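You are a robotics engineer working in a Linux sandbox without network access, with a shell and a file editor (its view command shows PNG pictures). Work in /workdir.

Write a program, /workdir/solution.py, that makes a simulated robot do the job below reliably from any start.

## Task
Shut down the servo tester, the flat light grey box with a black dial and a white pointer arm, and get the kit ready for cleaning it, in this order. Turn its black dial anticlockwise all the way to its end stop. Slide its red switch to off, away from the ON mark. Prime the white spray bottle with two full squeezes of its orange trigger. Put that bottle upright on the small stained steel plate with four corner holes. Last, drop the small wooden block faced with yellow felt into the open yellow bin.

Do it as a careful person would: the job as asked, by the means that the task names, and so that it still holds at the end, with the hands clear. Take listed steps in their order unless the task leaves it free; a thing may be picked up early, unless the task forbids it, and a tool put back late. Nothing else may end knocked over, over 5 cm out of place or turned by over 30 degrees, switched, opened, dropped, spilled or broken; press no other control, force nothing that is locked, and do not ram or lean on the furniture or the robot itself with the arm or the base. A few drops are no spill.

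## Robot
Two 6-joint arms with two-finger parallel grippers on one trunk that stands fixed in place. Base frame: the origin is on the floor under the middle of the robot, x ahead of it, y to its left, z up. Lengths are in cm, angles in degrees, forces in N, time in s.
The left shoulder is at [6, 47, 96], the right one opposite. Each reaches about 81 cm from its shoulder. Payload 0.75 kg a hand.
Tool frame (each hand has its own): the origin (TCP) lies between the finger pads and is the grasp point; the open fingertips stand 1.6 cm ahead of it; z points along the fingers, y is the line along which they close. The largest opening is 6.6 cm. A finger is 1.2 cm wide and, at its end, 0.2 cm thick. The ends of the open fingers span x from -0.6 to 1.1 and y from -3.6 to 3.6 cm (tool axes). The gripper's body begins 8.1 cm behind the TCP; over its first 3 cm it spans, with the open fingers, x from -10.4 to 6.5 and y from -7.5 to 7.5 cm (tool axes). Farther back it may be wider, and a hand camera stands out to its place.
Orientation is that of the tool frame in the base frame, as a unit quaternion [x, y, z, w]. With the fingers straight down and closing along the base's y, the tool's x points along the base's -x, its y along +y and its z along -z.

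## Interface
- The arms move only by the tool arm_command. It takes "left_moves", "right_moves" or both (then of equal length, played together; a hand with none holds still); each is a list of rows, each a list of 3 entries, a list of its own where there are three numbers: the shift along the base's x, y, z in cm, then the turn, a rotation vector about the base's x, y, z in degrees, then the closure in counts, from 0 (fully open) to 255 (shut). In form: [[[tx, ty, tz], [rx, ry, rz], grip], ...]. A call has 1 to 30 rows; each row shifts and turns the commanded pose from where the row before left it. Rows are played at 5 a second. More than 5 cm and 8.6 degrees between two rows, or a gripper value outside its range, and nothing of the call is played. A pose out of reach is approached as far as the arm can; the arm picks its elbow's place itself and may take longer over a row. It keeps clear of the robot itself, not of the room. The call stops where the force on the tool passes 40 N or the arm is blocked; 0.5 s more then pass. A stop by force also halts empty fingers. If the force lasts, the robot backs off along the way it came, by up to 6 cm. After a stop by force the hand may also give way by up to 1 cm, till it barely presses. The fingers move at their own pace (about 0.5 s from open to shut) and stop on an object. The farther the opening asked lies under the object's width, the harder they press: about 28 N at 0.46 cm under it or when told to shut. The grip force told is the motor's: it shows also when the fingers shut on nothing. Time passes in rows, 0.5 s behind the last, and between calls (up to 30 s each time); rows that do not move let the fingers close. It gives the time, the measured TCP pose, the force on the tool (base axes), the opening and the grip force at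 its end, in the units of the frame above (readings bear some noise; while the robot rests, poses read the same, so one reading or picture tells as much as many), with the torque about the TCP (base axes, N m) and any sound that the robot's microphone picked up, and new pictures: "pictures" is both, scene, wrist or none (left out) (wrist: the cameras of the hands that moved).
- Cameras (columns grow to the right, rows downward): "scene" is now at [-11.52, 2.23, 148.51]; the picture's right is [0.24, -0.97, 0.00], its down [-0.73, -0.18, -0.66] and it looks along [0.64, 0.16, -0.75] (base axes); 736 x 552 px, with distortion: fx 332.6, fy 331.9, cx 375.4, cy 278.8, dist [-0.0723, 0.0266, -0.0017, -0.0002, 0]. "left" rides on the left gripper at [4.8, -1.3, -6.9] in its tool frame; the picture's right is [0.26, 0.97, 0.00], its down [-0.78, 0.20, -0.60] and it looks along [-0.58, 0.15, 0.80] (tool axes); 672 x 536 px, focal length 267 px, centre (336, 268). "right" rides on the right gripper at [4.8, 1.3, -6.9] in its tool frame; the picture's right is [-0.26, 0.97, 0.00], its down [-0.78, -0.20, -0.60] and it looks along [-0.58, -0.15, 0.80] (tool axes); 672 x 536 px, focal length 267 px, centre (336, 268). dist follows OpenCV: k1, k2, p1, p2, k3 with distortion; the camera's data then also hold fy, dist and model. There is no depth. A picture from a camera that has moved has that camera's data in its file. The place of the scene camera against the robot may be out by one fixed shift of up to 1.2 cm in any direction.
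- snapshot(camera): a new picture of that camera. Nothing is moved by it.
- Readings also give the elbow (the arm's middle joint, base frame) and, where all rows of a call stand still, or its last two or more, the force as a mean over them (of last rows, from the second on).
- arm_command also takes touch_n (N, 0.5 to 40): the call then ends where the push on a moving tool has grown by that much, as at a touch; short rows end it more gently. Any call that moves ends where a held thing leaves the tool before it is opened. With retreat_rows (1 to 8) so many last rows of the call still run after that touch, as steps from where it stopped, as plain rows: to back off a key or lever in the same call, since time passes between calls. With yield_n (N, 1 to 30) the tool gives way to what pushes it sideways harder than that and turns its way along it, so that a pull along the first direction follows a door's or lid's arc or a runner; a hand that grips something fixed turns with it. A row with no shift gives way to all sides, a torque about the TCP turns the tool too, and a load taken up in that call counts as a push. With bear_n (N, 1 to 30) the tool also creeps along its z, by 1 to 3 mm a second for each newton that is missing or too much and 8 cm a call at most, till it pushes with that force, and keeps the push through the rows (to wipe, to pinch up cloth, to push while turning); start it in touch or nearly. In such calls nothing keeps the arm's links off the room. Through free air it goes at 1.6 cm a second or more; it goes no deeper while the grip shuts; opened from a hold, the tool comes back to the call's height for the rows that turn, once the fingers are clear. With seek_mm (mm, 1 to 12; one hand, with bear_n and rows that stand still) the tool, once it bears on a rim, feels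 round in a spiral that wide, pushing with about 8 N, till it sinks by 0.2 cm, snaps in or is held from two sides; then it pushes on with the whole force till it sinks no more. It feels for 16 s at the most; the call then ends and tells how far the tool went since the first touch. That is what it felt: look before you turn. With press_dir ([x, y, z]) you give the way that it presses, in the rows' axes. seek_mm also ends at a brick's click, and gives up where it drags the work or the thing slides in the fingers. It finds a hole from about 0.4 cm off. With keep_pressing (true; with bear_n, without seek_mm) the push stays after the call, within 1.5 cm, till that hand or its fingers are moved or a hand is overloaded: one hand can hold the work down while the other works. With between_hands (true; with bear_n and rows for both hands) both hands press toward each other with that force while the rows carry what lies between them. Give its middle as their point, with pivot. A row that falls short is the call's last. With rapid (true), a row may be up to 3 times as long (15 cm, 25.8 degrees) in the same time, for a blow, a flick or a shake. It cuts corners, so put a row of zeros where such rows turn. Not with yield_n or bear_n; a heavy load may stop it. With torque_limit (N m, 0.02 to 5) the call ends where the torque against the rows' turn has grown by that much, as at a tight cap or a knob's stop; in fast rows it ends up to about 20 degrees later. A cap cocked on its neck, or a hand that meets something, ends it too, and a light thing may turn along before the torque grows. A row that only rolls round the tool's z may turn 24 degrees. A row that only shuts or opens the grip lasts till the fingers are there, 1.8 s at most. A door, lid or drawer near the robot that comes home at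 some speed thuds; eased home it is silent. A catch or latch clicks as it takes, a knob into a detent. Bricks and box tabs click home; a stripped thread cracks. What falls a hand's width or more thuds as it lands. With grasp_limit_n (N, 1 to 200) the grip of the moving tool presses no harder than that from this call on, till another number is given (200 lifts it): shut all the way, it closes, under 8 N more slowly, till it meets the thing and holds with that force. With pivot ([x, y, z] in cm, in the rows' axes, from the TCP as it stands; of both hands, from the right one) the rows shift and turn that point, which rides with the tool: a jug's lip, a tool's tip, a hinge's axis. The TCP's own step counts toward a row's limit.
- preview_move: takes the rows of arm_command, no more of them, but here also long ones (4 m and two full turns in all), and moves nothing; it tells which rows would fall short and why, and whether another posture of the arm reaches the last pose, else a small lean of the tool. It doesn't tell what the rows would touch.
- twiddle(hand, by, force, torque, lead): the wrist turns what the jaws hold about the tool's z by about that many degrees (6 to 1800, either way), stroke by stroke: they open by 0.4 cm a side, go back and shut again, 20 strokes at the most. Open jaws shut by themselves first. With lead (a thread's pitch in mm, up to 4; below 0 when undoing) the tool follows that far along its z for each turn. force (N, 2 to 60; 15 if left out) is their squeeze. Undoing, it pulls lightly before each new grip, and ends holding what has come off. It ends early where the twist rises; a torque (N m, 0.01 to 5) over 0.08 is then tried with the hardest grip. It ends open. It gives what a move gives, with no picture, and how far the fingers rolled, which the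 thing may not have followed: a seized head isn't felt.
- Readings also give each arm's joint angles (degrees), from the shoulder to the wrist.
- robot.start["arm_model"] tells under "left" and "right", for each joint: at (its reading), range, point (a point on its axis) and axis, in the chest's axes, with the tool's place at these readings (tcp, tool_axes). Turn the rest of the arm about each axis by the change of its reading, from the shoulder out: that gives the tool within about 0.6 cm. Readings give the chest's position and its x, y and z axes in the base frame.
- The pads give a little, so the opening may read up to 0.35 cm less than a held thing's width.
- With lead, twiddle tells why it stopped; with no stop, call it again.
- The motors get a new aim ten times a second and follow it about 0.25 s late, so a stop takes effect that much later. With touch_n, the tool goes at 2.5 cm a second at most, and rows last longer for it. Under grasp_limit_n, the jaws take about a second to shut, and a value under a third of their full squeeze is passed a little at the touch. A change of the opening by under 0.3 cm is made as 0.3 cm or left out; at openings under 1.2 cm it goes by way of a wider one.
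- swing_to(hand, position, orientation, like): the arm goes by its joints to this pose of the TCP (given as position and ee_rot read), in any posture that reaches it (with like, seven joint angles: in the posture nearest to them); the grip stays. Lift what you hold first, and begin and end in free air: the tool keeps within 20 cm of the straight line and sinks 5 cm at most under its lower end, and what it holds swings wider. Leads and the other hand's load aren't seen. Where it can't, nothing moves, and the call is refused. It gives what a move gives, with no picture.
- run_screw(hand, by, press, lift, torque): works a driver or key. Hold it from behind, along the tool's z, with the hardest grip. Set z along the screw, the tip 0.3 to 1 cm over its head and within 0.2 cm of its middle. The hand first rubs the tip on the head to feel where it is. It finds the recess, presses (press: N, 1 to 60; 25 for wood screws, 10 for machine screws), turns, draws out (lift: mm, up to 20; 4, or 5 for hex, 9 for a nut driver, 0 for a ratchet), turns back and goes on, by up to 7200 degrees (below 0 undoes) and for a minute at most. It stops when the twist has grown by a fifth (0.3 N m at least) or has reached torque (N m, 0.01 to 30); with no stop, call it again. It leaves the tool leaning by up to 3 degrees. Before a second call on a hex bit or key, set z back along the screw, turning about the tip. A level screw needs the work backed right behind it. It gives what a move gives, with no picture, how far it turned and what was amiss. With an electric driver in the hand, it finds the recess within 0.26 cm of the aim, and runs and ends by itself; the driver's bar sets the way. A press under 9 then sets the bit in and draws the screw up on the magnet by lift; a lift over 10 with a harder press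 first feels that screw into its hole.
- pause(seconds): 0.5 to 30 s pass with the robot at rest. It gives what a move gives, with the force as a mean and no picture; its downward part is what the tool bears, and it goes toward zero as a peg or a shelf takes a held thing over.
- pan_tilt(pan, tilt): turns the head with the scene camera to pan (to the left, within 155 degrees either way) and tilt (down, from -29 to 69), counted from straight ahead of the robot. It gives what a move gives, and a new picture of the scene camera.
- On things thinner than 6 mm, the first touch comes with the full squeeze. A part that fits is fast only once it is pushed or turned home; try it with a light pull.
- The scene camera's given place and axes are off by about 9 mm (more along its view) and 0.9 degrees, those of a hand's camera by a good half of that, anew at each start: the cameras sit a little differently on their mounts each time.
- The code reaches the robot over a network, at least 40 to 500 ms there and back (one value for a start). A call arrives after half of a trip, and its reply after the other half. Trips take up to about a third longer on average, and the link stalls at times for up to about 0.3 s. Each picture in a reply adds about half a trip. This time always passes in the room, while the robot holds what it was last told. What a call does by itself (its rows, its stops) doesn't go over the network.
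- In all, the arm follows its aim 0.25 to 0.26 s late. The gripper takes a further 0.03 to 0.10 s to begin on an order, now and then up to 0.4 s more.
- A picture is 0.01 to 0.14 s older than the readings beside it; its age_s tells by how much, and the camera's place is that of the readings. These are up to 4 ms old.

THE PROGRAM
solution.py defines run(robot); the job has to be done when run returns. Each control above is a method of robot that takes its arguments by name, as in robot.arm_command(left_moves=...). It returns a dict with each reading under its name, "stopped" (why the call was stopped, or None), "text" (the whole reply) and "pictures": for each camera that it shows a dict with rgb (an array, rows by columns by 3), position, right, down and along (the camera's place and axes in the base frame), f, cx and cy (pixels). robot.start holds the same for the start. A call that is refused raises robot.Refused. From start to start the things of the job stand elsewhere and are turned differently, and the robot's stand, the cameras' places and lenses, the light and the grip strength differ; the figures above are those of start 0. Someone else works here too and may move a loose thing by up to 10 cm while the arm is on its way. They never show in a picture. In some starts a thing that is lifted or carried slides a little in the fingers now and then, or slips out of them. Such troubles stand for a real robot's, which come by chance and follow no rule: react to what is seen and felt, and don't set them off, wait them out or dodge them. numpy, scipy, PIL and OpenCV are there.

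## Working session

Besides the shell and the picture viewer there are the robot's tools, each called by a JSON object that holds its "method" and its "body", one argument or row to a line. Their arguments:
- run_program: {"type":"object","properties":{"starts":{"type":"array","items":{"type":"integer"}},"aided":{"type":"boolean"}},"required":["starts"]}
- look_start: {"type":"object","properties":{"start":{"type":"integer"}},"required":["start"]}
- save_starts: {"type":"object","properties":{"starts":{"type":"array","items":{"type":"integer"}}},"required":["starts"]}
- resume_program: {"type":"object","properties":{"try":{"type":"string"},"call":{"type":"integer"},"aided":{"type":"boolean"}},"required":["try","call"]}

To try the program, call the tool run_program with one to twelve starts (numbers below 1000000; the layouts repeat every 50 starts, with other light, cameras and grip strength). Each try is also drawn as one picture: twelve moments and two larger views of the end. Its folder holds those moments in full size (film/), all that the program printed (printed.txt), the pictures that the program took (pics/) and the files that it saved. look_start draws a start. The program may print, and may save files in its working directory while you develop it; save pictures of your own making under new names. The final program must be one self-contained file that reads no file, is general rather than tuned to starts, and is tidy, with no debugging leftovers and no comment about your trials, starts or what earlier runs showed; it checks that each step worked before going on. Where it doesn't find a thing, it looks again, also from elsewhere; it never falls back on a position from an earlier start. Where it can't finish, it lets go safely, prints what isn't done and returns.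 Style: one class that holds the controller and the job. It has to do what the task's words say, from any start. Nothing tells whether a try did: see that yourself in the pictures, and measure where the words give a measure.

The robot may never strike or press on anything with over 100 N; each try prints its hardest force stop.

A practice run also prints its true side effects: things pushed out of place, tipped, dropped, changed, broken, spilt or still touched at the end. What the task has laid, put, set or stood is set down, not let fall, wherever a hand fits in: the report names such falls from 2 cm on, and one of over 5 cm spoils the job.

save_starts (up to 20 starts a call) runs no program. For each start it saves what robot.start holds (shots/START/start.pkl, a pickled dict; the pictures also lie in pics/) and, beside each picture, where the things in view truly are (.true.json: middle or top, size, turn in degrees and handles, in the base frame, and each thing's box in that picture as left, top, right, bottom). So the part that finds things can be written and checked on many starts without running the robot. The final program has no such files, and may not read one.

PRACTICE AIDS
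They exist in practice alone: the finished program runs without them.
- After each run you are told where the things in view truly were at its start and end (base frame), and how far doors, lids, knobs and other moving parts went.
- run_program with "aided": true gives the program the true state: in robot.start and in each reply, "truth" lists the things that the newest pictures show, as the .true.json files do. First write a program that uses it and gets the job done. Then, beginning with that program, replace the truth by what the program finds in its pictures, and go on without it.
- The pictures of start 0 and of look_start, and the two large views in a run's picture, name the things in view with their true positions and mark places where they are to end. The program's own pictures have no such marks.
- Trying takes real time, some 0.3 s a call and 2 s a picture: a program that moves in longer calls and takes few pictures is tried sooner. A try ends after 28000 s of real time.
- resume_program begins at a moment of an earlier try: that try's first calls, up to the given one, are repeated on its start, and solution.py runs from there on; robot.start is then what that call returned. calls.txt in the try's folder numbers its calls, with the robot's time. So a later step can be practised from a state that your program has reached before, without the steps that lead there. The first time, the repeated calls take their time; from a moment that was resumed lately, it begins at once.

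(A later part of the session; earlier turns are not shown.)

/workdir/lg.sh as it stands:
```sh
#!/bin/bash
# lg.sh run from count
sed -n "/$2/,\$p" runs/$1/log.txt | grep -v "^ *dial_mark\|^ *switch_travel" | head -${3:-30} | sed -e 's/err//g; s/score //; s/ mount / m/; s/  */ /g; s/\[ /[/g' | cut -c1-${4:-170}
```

{"method": "run_program", "body": {
  "starts": [1,2,5,24,3,4],
  "aided": true
}}

```text
start 1: the program ran to its end; ended at 296 s after 219 calls; force stops 0; side effects: none; picture: runs/016_start1/film.png
truly, at the start (base frame, cm): servo dial middle [37.4, -36.1, 94.3], turned to 80.0 degrees (shut 0.0, open 120.0); servo tester switch middle [35.6, -32.6, 93.8], slid to 1.0 (shut 0.0, open 1.0); flux remover bottle trigger middle [32.2, -25.9, 108.0], turned to -0.0 degrees (shut 0.0, open 20.0); flux remover bottle middle [29.1, -25.4, 101.2], turned 171.0 degrees; steel plate middle [45.8, -5.0, 90.2], turned 95.0 degrees; felt block middle [38.3, 14.2, 91.8], turned -174.0 degrees; parts bin middle [34.0, 26.5, 92.6], turned -126.0 degrees; sweep key middle [34.5, -39.2, 93.4], slid to -0.0 (shut 0.0, open 0.2); sanding block middle [34.0, 46.0, 91.5], turned -85.0 degrees; servo horn middle [38.6, -44.8, 95.8], turned to 20.1 degrees (shut -70.0, open 70.0); servo tester middle [38.0, -40.0, 92.7], turned -90.0 degrees; vice jaw middle [26.1, 67.0, 97.0], slid to 0.0 (shut 0.0, open 8.0); printed panel middle [47.0, 46.0, 90.6], turned -87.0 degrees; vice screw bar middle [18.6, 67.0, 94.6], turned to 0.0 degrees (shut 0.0, open 200.0); servo middle [55.7, 48.0, 92.0], turned -96.0 degrees; servo middle [55.7, 55.5, 92.0], turned -88.0 degrees
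truly, at the end (base frame, cm): servo dial middle [37.3, -36.1, 94.3], turned to 0.0 degrees (shut 0.0, open 120.0); servo tester switch middle [34.4, -32.7, 93.8], slid to 0.0 (shut 0.0, open 1.0); flux remover bottle middle [45.6, -4.5, 101.7], turned 168.0 degrees; steel plate middle [45.8, -5.0, 90.2], turned 95.0 degrees; felt block middle [34.9, 25.9, 92.2], turned -129.0 degrees; parts bin middle [34.2, 26.4, 92.6], turned -126.0 degrees; servo horn middle [38.1, -43.8, 95.8], turned to -60.0 degrees (shut -70.0, open 70.0); sanding block middle [34.0, 46.0, 91.5], turned -85.0 degrees; sweep key middle [34.4, -39.3, 93.4], slid to -0.0 (shut 0.0, open 0.2); servo tester middle [37.9, -40.0, 92.7], turned -90.0 degrees; printed panel middle [47.0, 46.0, 90.6], turned -87.0 degrees; test key middle [52.9, -51.0, 93.0], slid to -0.0 (shut 0.0, open 0.2); spare fuse middle [53.0, -60.5, 91.8], turned -90.0 degrees; servo middle [55.7, 55.5, 92.0], turned -88.0 degrees; servo middle [55.7, 48.0, 92.0], turned -96.0 degrees; spare fuse middle [53.0, -65.0, 91.8], turned -90.0 degrees
truly, parts that move: servo dial turns from 0 (shut) to 120 (open) degrees: 80 at the start, -0 to 80 on the way, 0 at the end; servo tester switch slides from 0 (shut) to 10 (open) mm: 10 at the start, -0 to 10 on the way, 0 at the end; flux remover bottle trigger turns from 0 (shut) to 20 (open) degrees: -0 at the start, -0 to 20 on the way, -0 at the end; sweep key slides from 0 (shut) to 2 (open) mm: -0 at the start, -0 to -0 on the way, -0 at the end; servo horn turns from -70 (shut) to 70 (open) degrees: 20.1 at the start, -60 to 20.1 on the way, -60 at the end; vice jaw slides from 0 (shut) to 80 (open) mm: 0 at the start, 0 to 0 on the way, 0 at the end; vice screw bar turns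 from 0 (shut) to 200 (open) degrees: 0 at the start, 0 to 0 on the way, 0 at the end; test key slides from 0 (shut) to 2 (open) mm: -0 at the start, -0 to -0 on the way, -0 at the end
Setback (put the bottle on the plate): no free way
Setback (put the bottle on the plate): the bottle is 4 cm from where it seemed to be
All done.

start 2: the program ran to its end; ended at 196 s after 123 calls; force stops 0; side effects: none; picture: runs/016_start2/film.png
truly, at the start (base frame, cm): servo dial middle [52.4, -41.1, 94.3], turned to 80.0 degrees (shut 0.0, open 120.0); servo tester switch middle [50.6, -37.6, 93.8], slid to 1.0 (shut 0.0, open 1.0); flux remover bottle trigger middle [55.4, -26.0, 108.0], turned to -0.0 degrees (shut 0.0, open 20.0); flux remover bottle middle [56.9, -28.7, 101.2], turned -61.0 degrees; steel plate middle [57.0, -3.0, 90.2], turned -90.0 degrees; felt block middle [45.6, 0.6, 91.8], turned 73.0 degrees; parts bin middle [55.8, 21.4, 92.6], turned -28.0 degrees; vice screw bar middle [33.6, 62.0, 94.6], turned to 0.0 degrees (shut 0.0, open 200.0); vice jaw middle [41.1, 62.0, 97.0], slid to 0.0 (shut 0.0, open 8.0); sanding block middle [49.0, 41.0, 91.5], turned -85.0 degrees; sweep key middle [49.5, -44.2, 93.4], slid to -0.0 (shut 0.0, open 0.2); printed panel middle [62.0, 41.0, 90.6], turned -87.0 degrees; servo tester middle [53.0, -45.0, 92.7], turned -90.0 degrees
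truly, at the end (base frame, cm): servo dial middle [51.4, -41.1, 94.3], turned to 0.0 degrees (shut 0.0, open 120.0); servo tester switch middle [48.5, -37.7, 93.8], slid to -0.0 (shut 0.0, open 1.0); flux remover bottle trigger middle [54.7, 0.3, 108.5], turned to -0.0 degrees (shut 0.0, open 20.0); flux remover bottle middle [56.3, -2.3, 101.7], turned -58.0 degrees; steel plate middle [57.0, -3.0, 90.2], turned -90.0 degrees; felt block middle [45.6, 0.6, 91.8], turned 73.0 degrees; parts bin middle [55.8, 21.4, 92.6], turned -28.0 degrees; vice screw bar middle [33.6, 62.0, 94.6], turned to 0.0 degrees (shut 0.0, open 200.0); vice jaw middle [41.1, 62.0, 97.0], slid to 0.0 (shut 0.0, open 8.0); sweep key middle [48.6, -44.3, 93.4], slid to -0.0 (shut 0.0, open 0.2); servo horn middle [52.5, -48.7, 95.8], turned to -60.0 degrees (shut -70.0, open 70.0); sanding block middle [49.0, 41.0, 91.5], turned -85.0 degrees; servo tester middle [52.1, -45.0, 92.7], turned -88.0 degrees
truly, parts that move: servo dial turns from 0 (shut) to 120 (open) degrees: 80 at the start, -0 to 80 on the way, 0 at the end; servo tester switch slides from 0 (shut) to 10 (open) mm: 10 at the start, -0 to 10 on the way, -0 at the end; flux remover bottle trigger turns from 0 (shut) to 20 (open) degrees: -0 at the start, -0 to 20 on the way, -0 at the end; vice screw bar turns from 0 (shut) to 200 (open) degrees: 0 at the start, 0 to 0 on the way, 0 at the end; vice jaw slides from 0 (shut) to 80 (open) mm: 0 at the start, 0 to 0 on the way, 0 at the end; sweep key slides from 0 (shut) to 2 (open) mm: -0 at the start, -0 to -0 on the way, -0 at the end; servo horn turns from -70 (shut) to 70 (open) degrees: 20 at the start, -60 to 20 on the way, -60 at the end; test key slides from 0 (shut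) to 2 (open) mm: -0 at the start, -0 to -0 on the way, -0 at the end
Setback (drop the block into the bin): no place to move the block to
Setback (drop the block into the bin): no place to move the block to
Setback (drop the block into the bin): no place to move the block to
Setback (drop the block into the bin): no place to move the block to
Setback (drop the block into the bin): no place to move the block to
Setback (drop the block into the bin): no place to move the block to
Setback (drop the block into the bin): no place to move the block to
Setback (drop the block into the bin): no place to move the block to
Not done: drop the block into the bin

start 5: the program ran to its end; ended at 303 s after 255 calls; force stops 2, the hardest at 40 N; side effects: none; picture: runs/016_start5/film.png
truly, at the start (base frame, cm): servo dial middle [62.4, -26.1, 94.3], turned to 80.0 degrees (shut 0.0, open 120.0); servo tester switch middle [60.6, -22.6, 93.8], slid to 1.0 (shut 0.0, open 1.0); flux remover bottle trigger middle [62.6, -17.5, 108.0], turned to -0.0 degrees (shut 0.0, open 20.0); flux remover bottle middle [62.2, -14.4, 101.2], turned 97.0 degrees; steel plate middle [67.0, 12.0, 90.2], turned -90.0 degrees; felt block middle [56.6, 1.4, 91.8], turned 55.0 degrees; parts bin middle [64.1, 32.5, 92.6], turned -56.0 degrees; sanding block middle [59.0, 56.0, 91.5], turned -85.0 degrees; vice screw bar middle [43.6, 77.0, 94.6], turned to 0.0 degrees (shut 0.0, open 200.0); vice jaw middle [51.1, 77.0, 97.0], slid to 0.0 (shut 0.0, open 8.0); wire brush middle [56.5, -82.0, 92.0], turned -88.0 degrees
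truly, at the end (base frame, cm): servo dial middle [61.9, -26.3, 94.3], turned to 0.0 degrees (shut 0.0, open 120.0); servo tester switch middle [59.1, -22.8, 93.8], slid to -0.0 (shut 0.0, open 1.0); flux remover bottle trigger middle [63.6, -13.5, 108.0], turned to -0.0 degrees (shut 0.0, open 20.0); flux remover bottle middle [63.2, -10.5, 101.2], turned 99.0 degrees; steel plate middle [67.0, 12.0, 90.2], turned -90.0 degrees; felt block middle [56.6, 1.4, 91.8], turned 55.0 degrees; parts bin middle [64.1, 32.5, 92.6], turned -56.0 degrees; vice screw bar middle [43.6, 77.0, 94.6], turned to 0.0 degrees (shut 0.0, open 200.0); vice jaw middle [51.1, 77.0, 97.0], slid to 0.0 (shut 0.0, open 8.0); sanding block middle [59.0, 56.0, 91.5], turned -85.0 degrees
truly, parts that move: servo dial turns from 0 (shut) to 120 (open) degrees: 80 at the start, -0 to 80 on the way, 0 at the end; servo tester switch slides from 0 (shut) to 10 (open) mm: 10 at the start, -0 to 10 on the way, -0 at the end; flux remover bottle trigger turns from 0 (shut) to 20 (open) degrees: -0 at the start, -0 to 20 on the way, -0 at the end; vice screw bar turns from 0 (shut) to 200 (open) degrees: 0 at the start, 0 to 0 on the way, 0 at the end; vice jaw slides from 0 (shut) to 80 (open) mm: 0 at the start, 0 to 0 on the way, 0 at the end; servo horn turns from -70 (shut) to 70 (open) degrees: 20 at the start, -60 to 20 on the way, -60 at the end; sweep key slides from 0 (shut) to 2 (open) mm: -0 at the start, -0 to -0 on the way, -0 at the end; test key slides from 0 (shut) to 2 (open) mm: -0 at the start, -0 to -0 on the way, -0 at the end
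Setback (slide the switch to off): stopped in row 10 (right hand): the force on the tool passed its limit at 40 N (the readings are from after the stop); the commanded pose is now the measured one
Setback (put the bottle on the plate): no place to move the bottle to
Setback (put the bottle on the plate): no place to move the bottle to
Setback (put the bottle on the plate): no place to move the bottle to
Setback (put the bottle on the plate): stopped in row 3 (right hand): the force on the tool passed its limit at 40 N (the readings are from after the stop); the commanded pose is now the measured one
Setback (put the bottle on the plate): no place to move the bottle to
Setback (put the bottle on the plate): no place to move the bottle to
Setback (put the bottle on the plate): no place to move the bottle to
Setback (put the bottle on the plate): no place to move the bottle to
Not done: put the bottle on the plate; drop the block into the bin

start 24: the program ran to its end; ended at 132 s after 96 calls; force stops 0; side effects: none; picture: runs/016_start24/film.png
truly, at the start (base frame, cm): servo dial middle [62.4, -31.1, 94.3], turned to 80.0 degrees (shut 0.0, open 120.0); servo tester switch middle [60.6, -27.6, 93.8], slid to 1.0 (shut 0.0, open 1.0); flux remover bottle trigger middle [70.0, -14.7, 108.0], turned to -0.0 degrees (shut 0.0, open 20.0); flux remover bottle middle [69.4, -11.7, 101.2], turned 102.0 degrees; steel plate middle [65.4, 4.3, 90.2], turned -90.0 degrees; felt block middle [55.3, 0.3, 91.8], turned 89.0 degrees; parts bin middle [58.8, 30.2, 92.6], turned 146.0 degrees; vice screw bar middle [43.6, 72.0, 94.6], turned to 0.0 degrees (shut 0.0, open 200.0); vice jaw middle [51.1, 72.0, 97.0], slid to 0.0 (shut 0.0, open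 8.0); sanding block middle [59.0, 51.0, 91.5], turned -85.0 degrees
truly, at the end (base frame, cm): servo dial middle [61.7, -31.2, 94.3], turned to 0.0 degrees (shut 0.0, open 120.0); servo tester switch middle [58.7, -27.8, 93.8], slid to -0.0 (shut 0.0, open 1.0); flux remover bottle trigger middle [69.9, -15.3, 108.0], turned to -0.0 degrees (shut 0.0, open 20.0); flux remover bottle middle [69.3, -12.3, 101.2], turned 102.0 degrees; steel plate middle [65.4, 4.3, 90.2], turned -90.0 degrees; felt block middle [55.3, 0.3, 91.8], turned 89.0 degrees; parts bin middle [58.8, 30.2, 92.6], turned 146.0 degrees; vice screw bar middle [43.6, 72.0, 94.6], turned to 0.0 degrees (shut 0.0, open 200.0); vice jaw middle [51.1, 72.0, 97.0], slid to 0.0 (shut 0.0, open 8.0); sanding block middle [59.0, 51.0, 91.5], turned -85.0 degrees; sweep key middle [58.9, -34.4, 93.4], slid to -0.0 (shut 0.0, open 0.2); servo horn middle [62.9, -38.8, 95.8], turned to -60.0 degrees (shut -70.0, open 70.0)
truly, parts that move: servo dial turns from 0 (shut) to 120 (open) degrees: 80 at the start, -0 to 80 on the way, 0 at the end; servo tester switch slides from 0 (shut) to 10 (open) mm: 10 at the start, -0 to 10 on the way, -0 at the end; flux remover bottle trigger turns from 0 (shut) to 20 (open) degrees: -0 at the start, -0 to 20 on the way, -0 at the end; vice screw bar turns from 0 (shut) to 200 (open) degrees: 0 at the start, 0 to 0 on the way, 0 at the end; vice jaw slides from 0 (shut) to 80 (open) mm: 0 at the start, 0 to 0 on the way, 0 at the end; servo horn turns from -70 (shut) to 70 (open) degrees: 20 at the start, -60 to 20 on the way, -60 at the end; sweep key slides from 0 (shut) to 2 (open) mm: -0 at the start, -0 to -0 on the way, -0 at the end; test key slides from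 0 (shut) to 2 (open) mm: -0 at the start, -0 to -0 on the way, -0 at the end
Setback (turn the dial to its stop): the tester is 4 cm from where it seemed to be
Setback (put the bottle on the plate): no place to move the bottle to
Setback (put the bottle on the plate): no place to move the bottle to
Setback (put the bottle on the plate): no place to move the bottle to
Setback (put the bottle on the plate): no place to move the bottle to
Setback (put the bottle on the plate): no place to move the bottle to
Setback (put the bottle on the plate): no place to move the bottle to
Setback (put the bottle on the plate): no place to move the bottle to
Setback (put the bottle on the plate): no place to move the bottle to
Not done: put the bottle on the plate; drop the block into the bin

start 3: the program ran to its end; ended at 203 s after 163 calls; force stops 0; side effects: none; picture: runs/016_start3/film.png
truly, at the start (base frame, cm): servo dial middle [42.4, -31.1, 94.3], turned to 80.0 degrees (shut 0.0, open 120.0); servo tester switch middle [40.6, -27.6, 93.8], slid to 1.0 (shut 0.0, open 1.0); flux remover bottle trigger middle [40.3, -6.9, 108.0], turned to -0.0 degrees (shut 0.0, open 20.0); flux remover bottle middle [38.7, -9.5, 101.2], turned -121.0 degrees; steel plate middle [47.0, 7.0, 90.2], turned -90.0 degrees; felt block middle [36.6, 8.6, 91.8], turned -15.0 degrees; parts bin middle [35.6, 25.2, 92.6], turned 98.0 degrees; sanding block middle [39.0, 51.0, 91.5], turned -85.0 degrees; sweep key middle [39.5, -34.2, 93.4], slid to -0.0 (shut 0.0, open 0.2); vice jaw middle [31.1, 72.0, 97.0], slid to 0.0 (shut 0.0, open 8.0); servo horn middle [43.6, -39.8, 95.8], turned to 20.1 degrees (shut -70.0, open 70.0); servo tester middle [43.0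, -35.0, 92.7], turned -90.0 degrees; vice screw bar middle [23.6, 72.0, 94.6], turned to 0.0 degrees (shut 0.0, open 200.0); printed panel middle [52.0, 51.0, 90.6], turned -87.0 degrees; servo middle [60.7, 53.0, 92.0], turned -96.0 degrees; servo middle [60.7, 60.5, 92.0], turned -88.0 degrees
truly, at the end (base frame, cm): servo dial middle [41.8, -31.0, 94.3], turned to 0.0 degrees (shut 0.0, open 120.0); servo tester switch middle [39.0, -27.5, 93.8], slid to 0.0 (shut 0.0, open 1.0); flux remover bottle trigger middle [49.4, 10.2, 108.5], turned to -0.0 degrees (shut 0.0, open 20.0); flux remover bottle middle [47.8, 7.6, 101.7], turned -122.0 degrees; steel plate middle [47.0, 7.0, 90.2], turned -90.0 degrees; felt block middle [35.6, 25.1, 92.2], turned -85.0 degrees; parts bin middle [35.6, 25.2, 92.6], turned 98.0 degrees; sanding block middle [39.0, 51.0, 91.5], turned -85.0 degrees; servo horn middle [42.6, -38.6, 95.8], turned to -60.0 degrees (shut -70.0, open 70.0); sweep key middle [38.9, -34.1, 93.4], slid to -0.0 (shut 0.0, open 0.2); servo tester middle [42.4, -34.9, 92.7], turned -90.0 degrees; printed panel middle [52.0, 51.0, 90.6], turned -87.0 degrees; test key middle [57.9, -46.0, 93.0], slid to -0.0 (shut 0.0, open 0.2); spare fuse middle [58.0, -55.5, 91.8], turned -90.0 degrees; spare fuse middle [58.0, -60.0, 91.8], turned -90.0 degrees; servo middle [60.7, 53.0, 92.0], turned -96.0 degrees
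truly, parts that move: servo dial turns from 0 (shut) to 120 (open) degrees: 80 at the start, -0 to 80.8 on the way, 0 at the end; servo tester switch slides from 0 (shut) to 10 (open) mm: 10 at the start, -0 to 10 on the way, 0 at the end; flux remover bottle trigger turns from 0 (shut) to 20 (open) degrees: -0 at the start, -0 to 20 on the way, -0 at the end; sweep key slides from 0 (shut) to 2 (open) mm: -0 at the start, -0 to -0 on the way, -0 at the end; vice jaw slides from 0 (shut) to 80 (open) mm: 0 at the start, 0 to 0 on the way, 0 at the end; servo horn turns from -70 (shut) to 70 (open) degrees: 20.1 at the start, -60 to 20.6 on the way, -60 at the end; vice screw bar turns from 0 (shut) to 200 (open) degrees: 0 at the start, 0 to 0 on the way, 0 at the end; test key slides from 0 (shut) to 2 (open) mm: -0 at the start, -0 to -0 on the way, -0 at the end
All done.

start 4: the program ran to its end; ended at 234 s after 176 calls; force stops 0; side effects: none; picture: runs/016_start4/film.png
truly, at the start (base frame, cm): servo dial middle [37.4, -36.1, 94.3], turned to 80.0 degrees (shut 0.0, open 120.0); servo tester switch middle [35.6, -32.6, 93.8], slid to 1.0 (shut 0.0, open 1.0); flux remover bottle trigger middle [37.0, -15.5, 108.0], turned to -0.0 degrees (shut 0.0, open 20.0); flux remover bottle middle [39.6, -17.2, 101.2], turned -32.0 degrees; steel plate middle [41.7, 0.0, 90.2], turned -89.0 degrees; felt block middle [30.4, 8.7, 91.8], turned -29.0 degrees; parts bin middle [31.3, 25.2, 92.6], turned 130.0 degrees; sanding block middle [34.0, 46.0, 91.5], turned -85.0 degrees; sweep key middle [34.5, -39.2, 93.4], slid to -0.0 (shut 0.0, open 0.2); servo horn middle [38.6, -44.8, 95.8], turned to 20.1 degrees (shut -70.0, open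 70.0); vice jaw middle [26.1, 67.0, 97.0], slid to 0.0 (shut 0.0, open 8.0); servo tester middle [38.0, -40.0, 92.7], turned -90.0 degrees; printed panel middle [47.0, 46.0, 90.6], turned -87.0 degrees; vice screw bar middle [18.6, 67.0, 94.6], turned to 0.0 degrees (shut 0.0, open 200.0); servo middle [55.7, 48.0, 92.0], turned -96.0 degrees; servo middle [55.7, 55.5, 92.0], turned -88.0 degrees
truly, at the end (base frame, cm): servo dial middle [36.7, -36.2, 94.3], turned to 0.0 degrees (shut 0.0, open 120.0); servo tester switch middle [33.5, -33.0, 93.8], slid to -0.0 (shut 0.0, open 1.0); flux remover bottle trigger middle [38.2, 5.8, 108.5], turned to -0.0 degrees (shut 0.0, open 20.0); flux remover bottle middle [40.0, 3.4, 101.7], turned -52.0 degrees; steel plate middle [41.7, 0.0, 90.2], turned -89.0 degrees; felt block middle [32.0, 24.5, 92.2], turned -48.0 degrees; parts bin middle [31.3, 25.2, 92.6], turned 130.0 degrees; vice jaw middle [26.1, 67.0, 97.0], slid to 0.0 (shut 0.0, open 8.0); servo horn middle [38.3, -43.7, 95.8], turned to -60.0 degrees (shut -70.0, open 70.0); sanding block middle [34.0, 46.0, 91.5], turned -85.0 degrees; sweep key middle [34.1, -39.6, 93.4], slid to -0.0 (shut 0.0, open 0.2); vice screw bar middle [18.6, 67.0, 94.6], turned to 0.0 degrees (shut 0.0, open 200.0); servo tester middle [37.7, -40.0, 92.7], turned -84.0 degrees; printed panel middle [47.0, 46.0, 90.6], turned -87.0 degrees; test key middle [52.9, -51.0, 93.0], slid to -0.0 (shut 0.0, open 0.2); spare fuse middle [53.0, -60.5, 91.8], turned -90.0 degrees
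truly, parts that move: servo dial turns from 0 (shut) to 120 (open) degrees: 80 at the start, -0 to 80.9 on the way, 0 at the end; servo tester switch slides from 0 (shut) to 10 (open) mm: 10 at the start, 0 to 10 on the way, -0 at the end; flux remover bottle trigger turns from 0 (shut) to 20 (open) degrees: -0 at the start, -0 to 20 on the way, -0 at the end; sweep key slides from 0 (shut) to 2 (open) mm: -0 at the start, -0 to -0 on the way, -0 at the end; servo horn turns from -70 (shut) to 70 (open) degrees: 20.1 at the start, -60 to 20.8 on the way, -60 at the end; vice jaw slides from 0 (shut) to 80 (open) mm: 0 at the start, 0 to 0 on the way, 0 at the end; vice screw bar turns from 0 (shut) to 200 (open) degrees: 0 at the start, 0 to 0 on the way, 0 at the end; test key slides from 0 (shut) to 2 (open) mm: -0 at the start, -0 to -0 on the way, -0 at the end
Setback (put the bottle on the plate): the bottle is not where it was
Setback (drop the block into the bin): the block is not where it was
All done.
```

```bash
cd /workdir; ./lg.sh 016_start5 "== turn" 75 200
```

```text
 3.0 [2] == turn the dial to its stop
 4.3 [4] survey 4.0s bottle 0.39 (1.6 1.0 0.0 y0 t0) block 0.47 (1.5 1.5 0.0 y-1 t0) bin 0.50 (2.2 2.4 0.0 y-4 t0) tester 0.39 (1.1 1.1 0.0 y-1 t0) plate 0.33 (1.9 2.2 0.0 y1 t0)
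 4.3 [4] plan 0.1s tester right flip 1 cost 2.57 heading 14 lean 36 [24. 14. 81. -8. 50. 13.]
 11.8 [8] look tester 0.48 seen 1.00 (0.1 0.1 -0.0 y-1 t0) d [-0.98 -1.02 -0.04 -0.17] skew [0.2 0.1 -0.5] m0.86
 14.7 [11] look tester 0.44 seen 0.99 (0.0 0.0 -0.1 y-1 t0) d [-0.05 -0.05 -0.01 -0.04] skew [0.3 0.3 -0.5] m0.86
 15.9 [13] look tester 0.37 seen 0.94 (0.0 0.1 -0.1 y-1 t0) d [-0.01 0.06 0. 0.24] skew [0.2 0.3 -0.7] m0.86
 20.5 [18] closed in, miss [-0.05 0.08 -0.01] [-0.2 -0.1 -0.2]
 23.6 [20] pinch gap 2.35
 [21] heard : click
 31.8 [25] look tester 0.39 seen 0.98 (-0.1 0.1 -0.0 y-2 t0) d [-0.1 -0.11 0. -0.4 ] skew [-0.7 -0.6 -0.3] m0.86
 31.8 [25] -> False
 36.9 [28] == turn the dial to its stop
 36.9 [29] survey 0.4s bottle 0.37 (0.6 -0.1 0.0 y-0 t0) block 0.40 (0.5 0.5 0.0 y-1 t0) bin 0.53 (1.2 1.3 0.0 y-5 t0) tester 0.28 (0.2 0.1 -0.0 y-1 t0) plate 0.31 (0.8 1.1 0.0 y-0 t0)
 36.9 [29] plan 0.1s tester right flip 1 cost 2.44 heading 14 lean 36 [23. 11. 85. -7. 49. 12.]
 40.9 [33] look tester 0.47 seen 1.00 (0.1 0.0 -0.1 y-1 t0) d [-0.03 -0.07 -0.03 -0.33] skew [0.3 0.2 -0.3] m0.86
 43.8 [36] look tester 0.40 seen 0.98 (0.1 0.1 -0.1 y-1 t0) d [-0.07 0.04 -0. 0.42] skew [0.1 0.3 -0.6] m0.86
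 45.2 [38] look tester 0.37 seen 0.94 (0.0 0.1 -0.1 y-1 t0) d [-0.03 0.03 -0. 0.03] skew [0. 0.4 -0.7] m0.86
 51.4 [45] closed in, miss [0.04 0.06 -0.05] [-0. -0. -0.]
 54.7 [47] pinch gap 2.35
 [48] heard : click
 62.7 [52] look tester 0.39 seen 0.99 (0.1 0.0 -0.1 y-2 t0) d [-0.05 -0.08 0. 0.28] skew [-0.1 -0.3 -0.5] m0.86
 62.7 [52] -> True
 67.8 [55] == slide the switch to off
 67.8 [56] survey 0.4s bottle 0.38 (0.6 -0.1 0.0 y-1 t0) block 0.47 (0.5 0.4 0.0 y-1 t0) bin 0.52 (1.2 1.3 0.0 y-6 t0) tester 0.28 (0.2 -0.1 -0.1 y-1 t0) plate 0.23 (0.7 1.0 0.0 y-1 t0)
 67.8 [56] plan tester none
 67.8 [56] plan bottle none
 67.8 [56] plan bottle none
 67.8 [56] plan 0.0s bottle right flip 1 cost 0.47 heading -14 lean 88 [58. 32. 83. -96. 73. 115.]
 67.8 [56] plan 0.0s tester right flip 1 cost 0.71 heading -0 lean 24 [30. 25. 57. -12. 77. 31.]
 74.3 [62] look bottle 0.62 seen 0.97 (-0.0 0.2 0.0 y-1 t0) d [-0.4 -0.61 0.03 -0.38] skew [0.1 -1.5 -1. ] m0.88
 77.9 [66] look bottle 0.54 seen 0.91 (0.0 0.1 0.0 y-1 t0) d [0.08 0.04 -0.01 -0.33] skew [0.3 -1.3 -1. ] m0.88
 79.2 [68] look bottle 0.49 seen 0.86 (-0.0 0.1 -0.0 y-1 t0) d [0.01 -0.04 -0.02 -0.06] skew [0.4 -1.2 -1. ] m0.88
 82.0 [71] closed in, miss [-0.01 -0.11 -0.02] [-0.1 0.1 0.2]
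 84.1 [73] pinch gap 2.58
 [75] STOPPED stopped in row 10 (right hand): the force on the tool passed its limit at 40 N (the readings are from after the stop); the commanded pose is now the measured one
Setback (slide the switch to off): stopped in row 10 (right hand): the force on the tool passed its limit at 40 N (the readings are from after the stop); the commanded pose is now the measured one
 92.1 [77] slow move miss [0.02 0.2 -0.62] gap 2.58
100.9 [83] == slide the switch to off
100.9 [84] survey 0.4s bottle 0.39 (-0.1 0.3 -0.0 y-2 t0) block 0.47 (-0.1 0.8 0.0 y-1 t0) bin 0.46 (0.6 1.6 0.0 y-6 t0) tester 0.35 (-0.4 0.3 -0.1 y-1 t0) plate 0.36 (0.1 1.4 0.0 y-1 t0)
100.9 [84] plan tester none
100.9 [84] plan 0.0s bottle right flip 1 cost 2.34 heading -14 lean 88 [59. 32. 81. -95. 74. 114.]
100.9 [84] plan 0.0s tester right flip 1 cost 0.88 heading -0 lean 36 [36. 13. 82. -24. 57. 44.]
108.5 [90] look bottle 0.60 seen 0.99 (-0.1 0.3 0.0 y-2 t0) d [-0.02 -0.02 0.01 0.47] skew [0.1 -1.1 -0.8] m0.88
111.2 [93] look bottle 0.53 seen 0.90 (-0.0 0.2 0.0 y-2 t0) d [0.11 0.03 -0. -0.06] skew [0.5 -1.2 -0.9] m0.88
112.7 [95] look bottle 0.49 seen 0.85 (-0.1 0.2 -0.0 y-2 t0) d [-0.01 -0.03 -0.01 -0.01] skew [0.5 -1.1 -0.9] m0.88
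116.3 [99] closed in, miss [-0.02 0.1 0.01] [0.2 -0.1 -0. ]
118.4 [101] pinch gap 2.52
121.3 [104] load 0.46 seen 0.22 [-0.02 -0.02 -0.09 -0.21 -0.15 0.14]
123.8 [106] slow move miss [0.13 0.02 -0.67] gap 2.52
125.7 [107] -> False
132.9 [112] == slide the switch to off
132.9 [113] survey 0.4s bottle 0.39 (0.0 0.4 0.0 y2 t0) block 0.45 (-0.2 0.8 0.0 y-1 t0) bin 0.49 (0.5 1.6 0.0 y-6 t0) tester 0.33 (-0.5 0.3 -0.1 y-1 t0) plate 0.26 (0.0 1.4 0.0 y-1 t0)
132.9 [113] plan 0.0s tester right flip 1 cost 0.88 heading -0 lean 36 [36. 13. 82. -24. 57. 44.]
137.9 [117] look tester 0.42 seen 0.95 (-0.1 -0.1 -0.1 y-1 t0) d [0.4 -0.4 -0.02 0.3 ] skew [0.6 0.3 -0.4] m0.88
140.5 [120] look tester 0.38 seen 0.94 (-0.0 -0.1 -0.1 y-1 t0) d [0.02 0.04 0.01 0.1 ] skew [0.6 0.3 -0.6] m0.88
141.7 [122] look tester 0.29 seen 0.79 (-0.0 -0.0 -0.1 y-1 t0) d [0.01 0.04 0.01 -0.04] skew [0.5 0.3 -0.8] m0.88
145.6 [126] closed in, miss [-0.1 0.01 -0.04] [0. 0. -0.]
147.7 [128] pinch gap 1.5
 [129] heard : click
stops so far: 1, the hardest at 40 N
151.1 [129] slow move miss [-0.09 0.08 -0.03] gap 1.5
154.2 [133] look tester 0.34 seen 0.89 (-0.1 0.0 -0.1 y-1 t0) d [-0.34 -0.03 0. 0.19] skew [0.4 0.2 -0.9] m0.88
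154.2 [133] -> True
159.2 [136] == prime the bottle
159.2 [137] survey 0.4s bottle 0.43 (0.4 -0.0 0.0 y3 t0) block 0.45 (0.2 0.4 0.0 y-1 t0) bin 0.50 (0.9 1.2 0.0 y-6 t0) tester 0.30 (-0.0 -0.1 -0.1 y-1 t0) plate 0.37 (0.4 1.0 0.0 y-1 t0)
159.2 [137] plan 0.0s bottle right flip 1 cost 0.12 heading 10 lean 88 [51. 19. 102. -119. 48. 131.]
166.0 [143] look bottle 0.60 seen 0.93 (-0.1 0.3 -0.0 y1 t0) d [-0.39 -0.47 -0.02 -1.66] skew [0. -1.2 -1.4] m0.88
168.3 [146] look bottle 0.57 seen 0.89 (-0.1 0.2 -0.0 y1 t0) d [0.1 0. -0.01 -0.5 ] skew [0.3 -1.3 -1.4] m0.88
169.6 [148] look bottle 0.54 seen 0.90 (-0.1 0.2 -0.0 y1 t0) d [-0.02 -0. -0.02 -0.08] skew [0.2 -1.1 -1.6] m0.88
172.6 [151] closed in, miss [-0.05 -0.09 -0.05] [-0.1 0.1 -0. ]
 [152] heard : click
stops so far: 1, the hardest at 40 N
174.2 [152] squeeze gap 4.45
175.6 [153] squeeze gap 6.56
 [155] heard : click
```

```bash
cd /workdir; ./lg.sh 016_start4 "== prime" 60 230
```

```text
 76.7 [55] == prime the bottle
 76.7 [56] survey 0.4s bottle 0.29 (-0.1 0.3 0.0 y0 t0) block 0.52 (0.5 0.8 0.0 y-1 t0) bin 0.44 (0.4 1.1 0.0 y-1 t0) tester 0.23 (-0.4 0.9 -0.1 y-1 t0) plate 0.30 (0.6 0.9 0.0 y-1 t0)
 76.7 [56] plan 0.0s bottle right flip 1 cost 0.27 heading 58 lean 88 [11. -26. 154. 118. 56. -136.]
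 83.4 [61] look bottle 0.50 seen 0.95 (1.7 -1.9 0.1 y-0 t0) d [-2.69 0.93 0.15 -0.19] skew [-1.1 4.4 2.7] m0.93
 86.3 [64] look bottle 0.46 seen 0.97 (2.0 -2.1 0.2 y-2 t0) d [-0.38 0.01 0.05 -1.82] skew [0.1 4.1 3. ] m0.93
 88.0 [66] look bottle 0.42 seen 0.91 (1.8 -1.9 0.3 y-2 t0) d [0.25 -0.08 0.06 0.11] skew [-0.9 3.1 2.7] m0.93
 90.6 [68] closed in, miss [0.06 0.03 0.01] [0.1 0. 0.1]
 [69] heard : click
 93.0 [69] squeeze gap 4.52
 94.5 [70] squeeze gap 6.56
 [71] heard : click
 96.5 [71] squeeze gap 4.45
 97.8 [72] squeeze gap 6.6
 97.8 [72] -> True
108.3 [79] == put the bottle on the plate
108.3 [80] survey 0.4s bottle 0.30 (1.4 -1.9 0.3 y1 t0) block 0.50 (2.2 -1.4 0.0 y-1 t0) bin 0.42 (2.2 -1.1 0.0 y-1 t0) tester 0.26 (1.4 -1.3 -0.1 y-1 t0) plate 0.37 (2.4 -1.3 0.0 y-1 t0)
108.3 [80] plan 0.1s plate left flip 1 cost 0.99 heading -60 lean 20 [50. 30. 51. 3. 79. -10.]
113.3 [84] look plate 0.52 seen 0.99 (-0.3 0.8 0.2 y1 t0) d [-2.11 -2.72 0.23 1.91] skew [-0.7 0.2 0.3] m0.95
117.2 [86] plan 0.1s bottle right flip 1 cost 0.57 heading 98 lean 75 [-1. 6. 107. 73. 92. -114.]
122.5 [91] look bottle 0.22 seen 0.95 (-1.3 0.2 0.3 y1 t0) d [3.77 -1.45 -0.02 -4.48] skew [0. 0. 0.] m0.93
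Setback (put the bottle on the plate): the bottle is not where it was
127.2 [94] == put the bottle on the plate
127.2 [95] survey 0.4s bottle 0.28 (-1.3 0.3 0.3 y1 t0) block 0.56 (-0.5 0.7 0.0 y-1 t0) bin 0.44 (-0.5 1.0 0.0 y-1 t0) tester 0.28 (-1.4 0.8 -0.1 y-1 t0) plate 0.38 (-0.5 0.7 0.2 y-1 t0)
127.2 [95] plan 0.0s plate left flip 1 cost 0.50 heading -60 lean 20 [51. 21. 65. 3. 75. -9.]
132.2 [99] look plate 0.63 seen 1.00 (-0.4 0.8 0.2 y1 t0) d [-0.05 0.16 0. 1.87] skew [-0.5 0.1 0.4] m0.95
136.0 [101] plan 0.1s bottle right flip 1 cost 0.57 heading 98 lean 75 [-1. 6. 107. 73. 92. -114.]
141.3 [106] look bottle 0.42 seen 0.99 (1.2 -1.4 0.5 y-2 t0) d [-2.91 0.19 0.24 -3.07] skew [-2.2 6. 4.1] m0.93
144.3 [109] look bottle 0.37 seen 0.86 (1.6 -1.2 0.6 y-2 t0) d [-0.22 -0.38 0.08 0.14] skew [-0.9 5.5 4.4] m0.93
146.0 [111] look bottle 0.48 seen 0.81 (1.6 -1.0 0.7 y-1 t0) d [0.13 -0.23 0.09 1.73] skew [-0.7 4.7 4. ] m0.93
151.6 [116] closed in, miss [-0.08 0.02 0.02] [-0.1 -0.1 0.1]
154.6 [118] pinch gap 2.79
160.0 [121] load 0.43 seen 0.53 [-0.11 -0.03 -0.01 -0.29 1.53 0.82]
163.1 [123] slow move miss [-0.04 0.02 -0.97] gap 2.79
164.2 [124] -> False
171.3 [128] == put the bottle on the plate
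171.3 [129] survey 0.4s bottle 0.32 (2.0 -1.5 0.5 y-2 t0) block 0.49 (2.1 -1.0 0.0 y-1 t0) bin 0.47 (2.0 -0.7 0.0 y-1 t0) tester 0.22 (1.2 -0.8 -0.1 y-1 t0) plate 0.28 (1.5 -1.1 0.2 y-1 t0)
171.3 [129] -> True
171.3 [129] == drop the block into the bin
171.3 [130] survey 1.1s bottle 0.34 (2.0 -1.5 0.5 y-2 t0) block 0.45 (2.1 -1.0 0.0 y-1 t0) bin 0.52 (2.0 -0.7 0.0 y-1 t0) tester 0.26 (1.2 -0.8 -0.1 y-1 t0) plate 0.26 (4.2 -3.7 0.0 y90 t0)
171.3 [130] plan 0.6s block left flip 1 cost 2.14 heading -30 lean 45 [77. -10. 121. -46. 45. 73.]
179.8 [135] look block 0.42 seen 1.00 (0.8 0.9 -0.0 y1 t0) d [-2.04 1.02 -0.04 1.64] skew [0.4 -1.6 0.2] m0.95
182.4 [138] look block 0.02 seen 1.00 (-0.4 7.5 -0.0 y4 t0) d [-0. 0. 0. 0.] skew [0.4 -1.6 0.2] m0.95
Setback (drop the block into the bin): the block is not where it was
190.2 [142] == drop the block into the bin
190.2 [143] survey 0.8s bottle 0.32 (0.8 0.4 0.5 y-1 t0) block 0.52 (0.7 0.8 0.0 y-0 t0) bin 0.48 (0.7 1.2 0.0 y-1 t0) tester 0.23 (-0.1 1.1 -0.1 y-1 t0) plate 0.23 (2.9 -1.7 0.0 y90 t0)
190.2 [143] plan 0.5s block left flip 1 cost 2.22 heading -32 lean 45 [78. -3. 113. -46. 45. 71.]
197.6 [148] look block 0.45 seen 1.00 (1.0 1.0 -0.0 y1 t0) d [-0.16 -0.24 -0. 1.78] skew [-0.2 -2.1 0.6] m0.95
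200.2 [151] look block 0.35 seen 1.00 (0.9 0.9 0.0 y2 t0) d [0.03 0.05 0.03 0.12] skew [0. -2.3 0.6] m0.95
201.8 [153] look block 0.32 seen 1.00 (0.9 0.9 0.1 y2 t0) d [0.07 0.06 0.03 0.05] skew [0.2 -2.6 0.8] m0.95
207.3 [158] closed in, miss [0.07 -0.03 -0.05] [-0.1 -0.1 -0.1]
210.2 [160] pinch gap 4.42
216.7 [163] load 0.48 seen 0.85 [-0.1 -0.11 0.04 0.31 5.36 0.02]
216.7 [164] look bin 0.84 seen 0.50 (-0.3 0.1 -0.2 y-0 t0) d [-0.2 1.79 -0.19 0.48] skew [0.7 -1.6 0.4] m0.95
220.4 [167] look bin 0.68 seen 0.31 (0.2 0.1 -0.2 y-0 t0) d [-0.33 -0.39 -0.04 0.03] skew [-0.8 -1.2 1.7] m0.95
228.4 [173] look bin 0.77 seen 0.99 (0.1 0.3 -0.2 y-0 t0) d [0.28 0.01 0. 0.13] skew [-1. -1.2 2. ] m0.95
 bin_filled True
228.4 [173] -> True
All done.
cpu 17 s
```

```bash
cd /workdir; ./lg.sh 016_start5 "== put" 200 200 | grep -v "plan bottle none\|survey" | sed -n 1,40p; ls runs/016_start5/film; ./lg.sh 016_start1 "== put" 40 200 | cut -c1-150
```

```text
192.6 [168] == put the bottle on the plate
192.6 [169] plan 0.0s plate left flip 1 cost 1.80 heading -31 lean 40 [28. 22. 75. 3. 43. -4.]
196.7 [173] look plate 0.64 seen 1.00 (-0.3 -0.8 0.0 y-4 t0) d [2.11 -0.19 0.02 -2.76] skew [2.7 0.3 -3.3] m0.82
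200.0 [175] plan 0.0s bottle right flip 1 cost 0.59 heading -11 lean 88 [59. 32. 81. -96. 71. 114.]
200.0 [175] plan 0.0s bottle right flip -1 cost 0.86 heading -11 lean 88 [59. 32. 81. 84. -71. -66.]
200.0 [175] plan 0.0s bottle right flip 1 cost 1.05 heading -11 lean 88 [59. 32. 81. -96. 71. 114.]
200.0 [175] plan 0.0s bottle right flip -1 cost 0.48 heading -11 lean 88 [59. 32. 81. 84. -71. -66.]
200.0 [175] plan 0.0s bottle right flip 1 cost 0.53 heading -11 lean 88 [59. 32. 81. -96. 71. 114.]
200.0 [175] plan 0.0s bottle right flip -1 cost 0.48 heading -11 lean 88 [59. 32. 81. 84. -71. -66.]
200.0 [175] plan 0.0s bottle right flip 1 cost 0.77 heading -11 lean 75 [58. 29. 73. -79. 67. 97.]
200.0 [175] plan 0.0s bottle right flip -1 cost 1.47 heading -11 lean 88 [59. 32. 81. 84. -71. -66.]
Setback (put the bottle on the plate): no place to move the bottle to
200.0 [175] == put the bottle on the plate
200.0 [176] plan 0.0s plate left flip 1 cost 2.01 heading -31 lean 40 [30. 24. 72. 1. 44. -1.]
205.6 [180] look plate 0.63 seen 1.00 (-0.3 -0.8 0.1 y-4 t0) d [-0.04 0.05 0.04 -3.15] skew [2.8 0.6 -2.7] m0.82
208.9 [182] plan 0.0s bottle right flip 1 cost 0.62 heading -11 lean 88 [59. 32. 82. -97. 70. 115.]
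208.9 [182] plan 0.0s bottle right flip -1 cost 0.88 heading -11 lean 88 [59. 32. 82. 83. -70. -65.]
208.9 [182] plan 0.0s bottle right flip 1 cost 1.13 heading -11 lean 88 [59. 32. 82. -97. 70. 115.]
208.9 [182] plan 0.0s bottle right flip -1 cost 0.47 heading -11 lean 88 [59. 32. 82. 83. -70. -65.]
208.9 [182] plan 0.0s bottle right flip 1 cost 0.52 heading -11 lean 88 [59. 32. 82. -97. 70. 115.]
208.9 [182] plan 0.0s bottle right flip -1 cost 0.47 heading -11 lean 88 [59. 32. 82. 83. -70. -65.]
208.9 [182] plan 0.0s bottle right flip 1 cost 0.74 heading -11 lean 75 [57. 28. 74. -79. 66. 97.]
208.9 [182] plan 0.0s bottle right flip -1 cost 1.54 heading -11 lean 88 [59. 32. 82. 83. -70. -65.]
Setback (put the bottle on the plate): no place to move the bottle to
208.9 [182] == put the bottle on the plate
208.9 [183] plan 0.0s plate left flip 1 cost 2.01 heading -31 lean 40 [30. 24. 72. 1. 44. -2.]
214.4 [187] look plate 0.63 seen 1.00 (-0.3 -0.8 0.1 y-4 t0) d [0.01 0.08 0.04 -2.72] skew [2.9 0.4 -2.7] m0.83
217.7 [189] plan 0.0s bottle right flip 1 cost 0.62 heading -11 lean 88 [58. 32. 82. -97. 70. 115.]
217.7 [189] plan 0.0s bottle right flip -1 cost 0.88 heading -11 lean 88 [58. 32. 82. 83. -70. -65.]
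217.7 [189] plan 0.0s bottle right flip 1 cost 1.14 heading -11 lean 88 [58. 32. 82. -97. 70. 115.]
00_0s.png
01_16s.png
02_37s.png
03_59s.png
04_79s.png
05_101s.png
06_129s.png
07_159s.png
08_189s.png
09_220s.png
10_265s.png
11_303s.png
 96.2 [73] == put the bottle on the plate
 96.2 [74] survey 0.4s bottle 0.35 (-0.4 0.4 -0.1 y-3 t0) block 0.53 (2.0 0.7 0.0 y-2 t0) bin 0.52 (2.1 1.1 0.0 y-3 t0) tester 0.27 (-0.5 0.4 -0.2 y-2
 96.2 [74] plan 0.0s plate left flip 1 cost 1.00 heading -58 lean 40 [48. 15. 85. 10. 40. -15.]
100.9 [78] look plate 0.74 seen 1.00 (-0.5 -0.1 0.0 y-2 t0) d [-0.25 1.51 0.03 1.42] skew [2.2 0. -2. ] m0.95
104.4 [80] plan 0.1s bottle right flip 1 cost 0.77 heading -1 lean 75 [115. -16. 132. -64. 106. 123.]
Setback (put the bottle on the plate): no free way
105.5 [81] == put the bottle on the plate
105.5 [82] survey 0.4s bottle 0.40 (-1.8 0.0 -0.1 y-3 t0) block 0.58 (0.5 0.4 0.0 y-2 t0) bin 0.49 (0.6 0.8 0.0 y-3 t0) tester 0.31 (-2.1 0.1 -0.2 y-2
105.5 [82] plan 0.1s plate left flip 1 cost 0.99 heading -58 lean 40 [51. 14. 88. 7. 39. -11.]
110.7 [86] look plate 0.75 seen 1.00 (-0.5 -0.2 0.0 y-2 t0) d [-0.14 -0.05 0.02 0.64] skew [2.3 0.1 -1.7] m0.95
114.2 [88] plan 0.1s bottle right flip 1 cost 0.78 heading -1 lean 75 [115. -16. 132. -64. 106. 123.]
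122.0 [94] look bottle 0.47 seen 0.99 (-0.5 -0.1 -0.1 y-0 t0) d [1.28 0.25 0. 3.12] skew [0.7 0.5 -0.9] m0.90
124.9 [97] look bottle 0.39 seen 0.99 (-0.3 -0.0 -0.0 y-0 t0) d [0.18 0.1 0. 0.27] skew [0.5 0.7 -1.3] m0.90
126.5 [99] look bottle 0.41 seen 0.99 (-0.2 0.0 -0.0 y0 t0) d [0.12 0.08 0.03 0.24] skew [0.3 0.6 -1.3] m0.90
131.7 [104] closed in, miss [0.02 0.03 0.04] [0. 0.3 0.2]
134.5 [106] pinch gap 2.89
140.6 [109] load 0.40 seen 0.67 [-0.12 0. 0.05 0.08 2.67 0.12]
143.4 [111] slow move miss [-0.04 -0.06 -0.84] gap 2.89
145.4 [112] -> False
155.7 [118] == put the bottle on the plate
189.2 [141] survey 7.2s bottle 0.18 (3.9 -0.9 0.0 y-2 t0) block 0.47 (1.9 0.3 0.0 y-2 t0) bin 0.45 (1.9 0.6 0.0 y-2 t0) tester 0.29 (-0.7 -0.2 -0.2 y-
189.2 [141] plan plate none
189.2 [141] plan 0.2s bottle right flip 1 cost 0.63 heading -3 lean 75 [73. 20. 88. -79. 72. 104.]
198.5 [147] look bottle 0.39 seen 0.99 (-0.3 -0.1 0.1 y-2 t0) d [-4.23 -0.13 0.07 -0.49] skew [0.3 1.3 -0.5] m0.90
Setback (put the bottle on the plate): the bottle is 4 cm from where it seemed to be
205.9 [151] == put the bottle on the plate
207.3 [153] survey 2.3s bottle 0.22 (-0.3 -0.1 0.0 y-2 t0) block 0.53 (-1.2 1.1 0.0 y-2 t0) bin 0.49 (-1.1 1.5 0.0 y-3 t0) tester 0.27 (-3.7 0.7 -0.2 
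207.3 [153] plan plate none
207.3 [153] plan 0.3s bottle right flip 1 cost 0.63 heading -3 lean 75 [78. 19. 88. -78. 77. 105.]
216.4 [158] look bottle 0.44 seen 0.99 (-1.2 -0.0 0.1 y1 t0) d [-0.91 -0.13 0.07 2.44] skew [0.7 1.6 -1.3] m0.90
219.0 [161] look bottle 0.38 seen 0.99 (-1.1 -0.1 0.1 y0 t0) d [0.05 -0.05 0.01 -0.33] skew [0.9 1.6 -1.3] m0.90
220.6 [163] look bottle 0.32 seen 0.99 (-1.1 -0.0 0.1 y0 t0) d [0.03 0.09 -0.01 0.12] skew [0.5 1.8 -1.6] m0.90
223.1 [165] closed in, miss [-0.01 0.04 -0.03] [-0.2 -0.3 0.1]
225.9 [167] pinch gap 3.12
228.7 [170] load 0.27 seen 0.79 [0.2 0.05 0.71 0.42 13.69 -0.23]
232.4 [173] slow move miss [0.07 0.01 -0.25] gap 3.12
233.9 [174] -> False
243.3 [179] == put the bottle on the plate
247.6 [182] survey 4.0s bottle 0.19 (-2.1 0.4 0.5 y-6 t0) block 0.55 (-2.1 1.2 0.0 y-2 t0) bin 0.46 (-2.0 1.5 0.0 y-3 t0) tester 0.27 (-4.6 0.8 -0.2 y
247.6 [182] -> True
```

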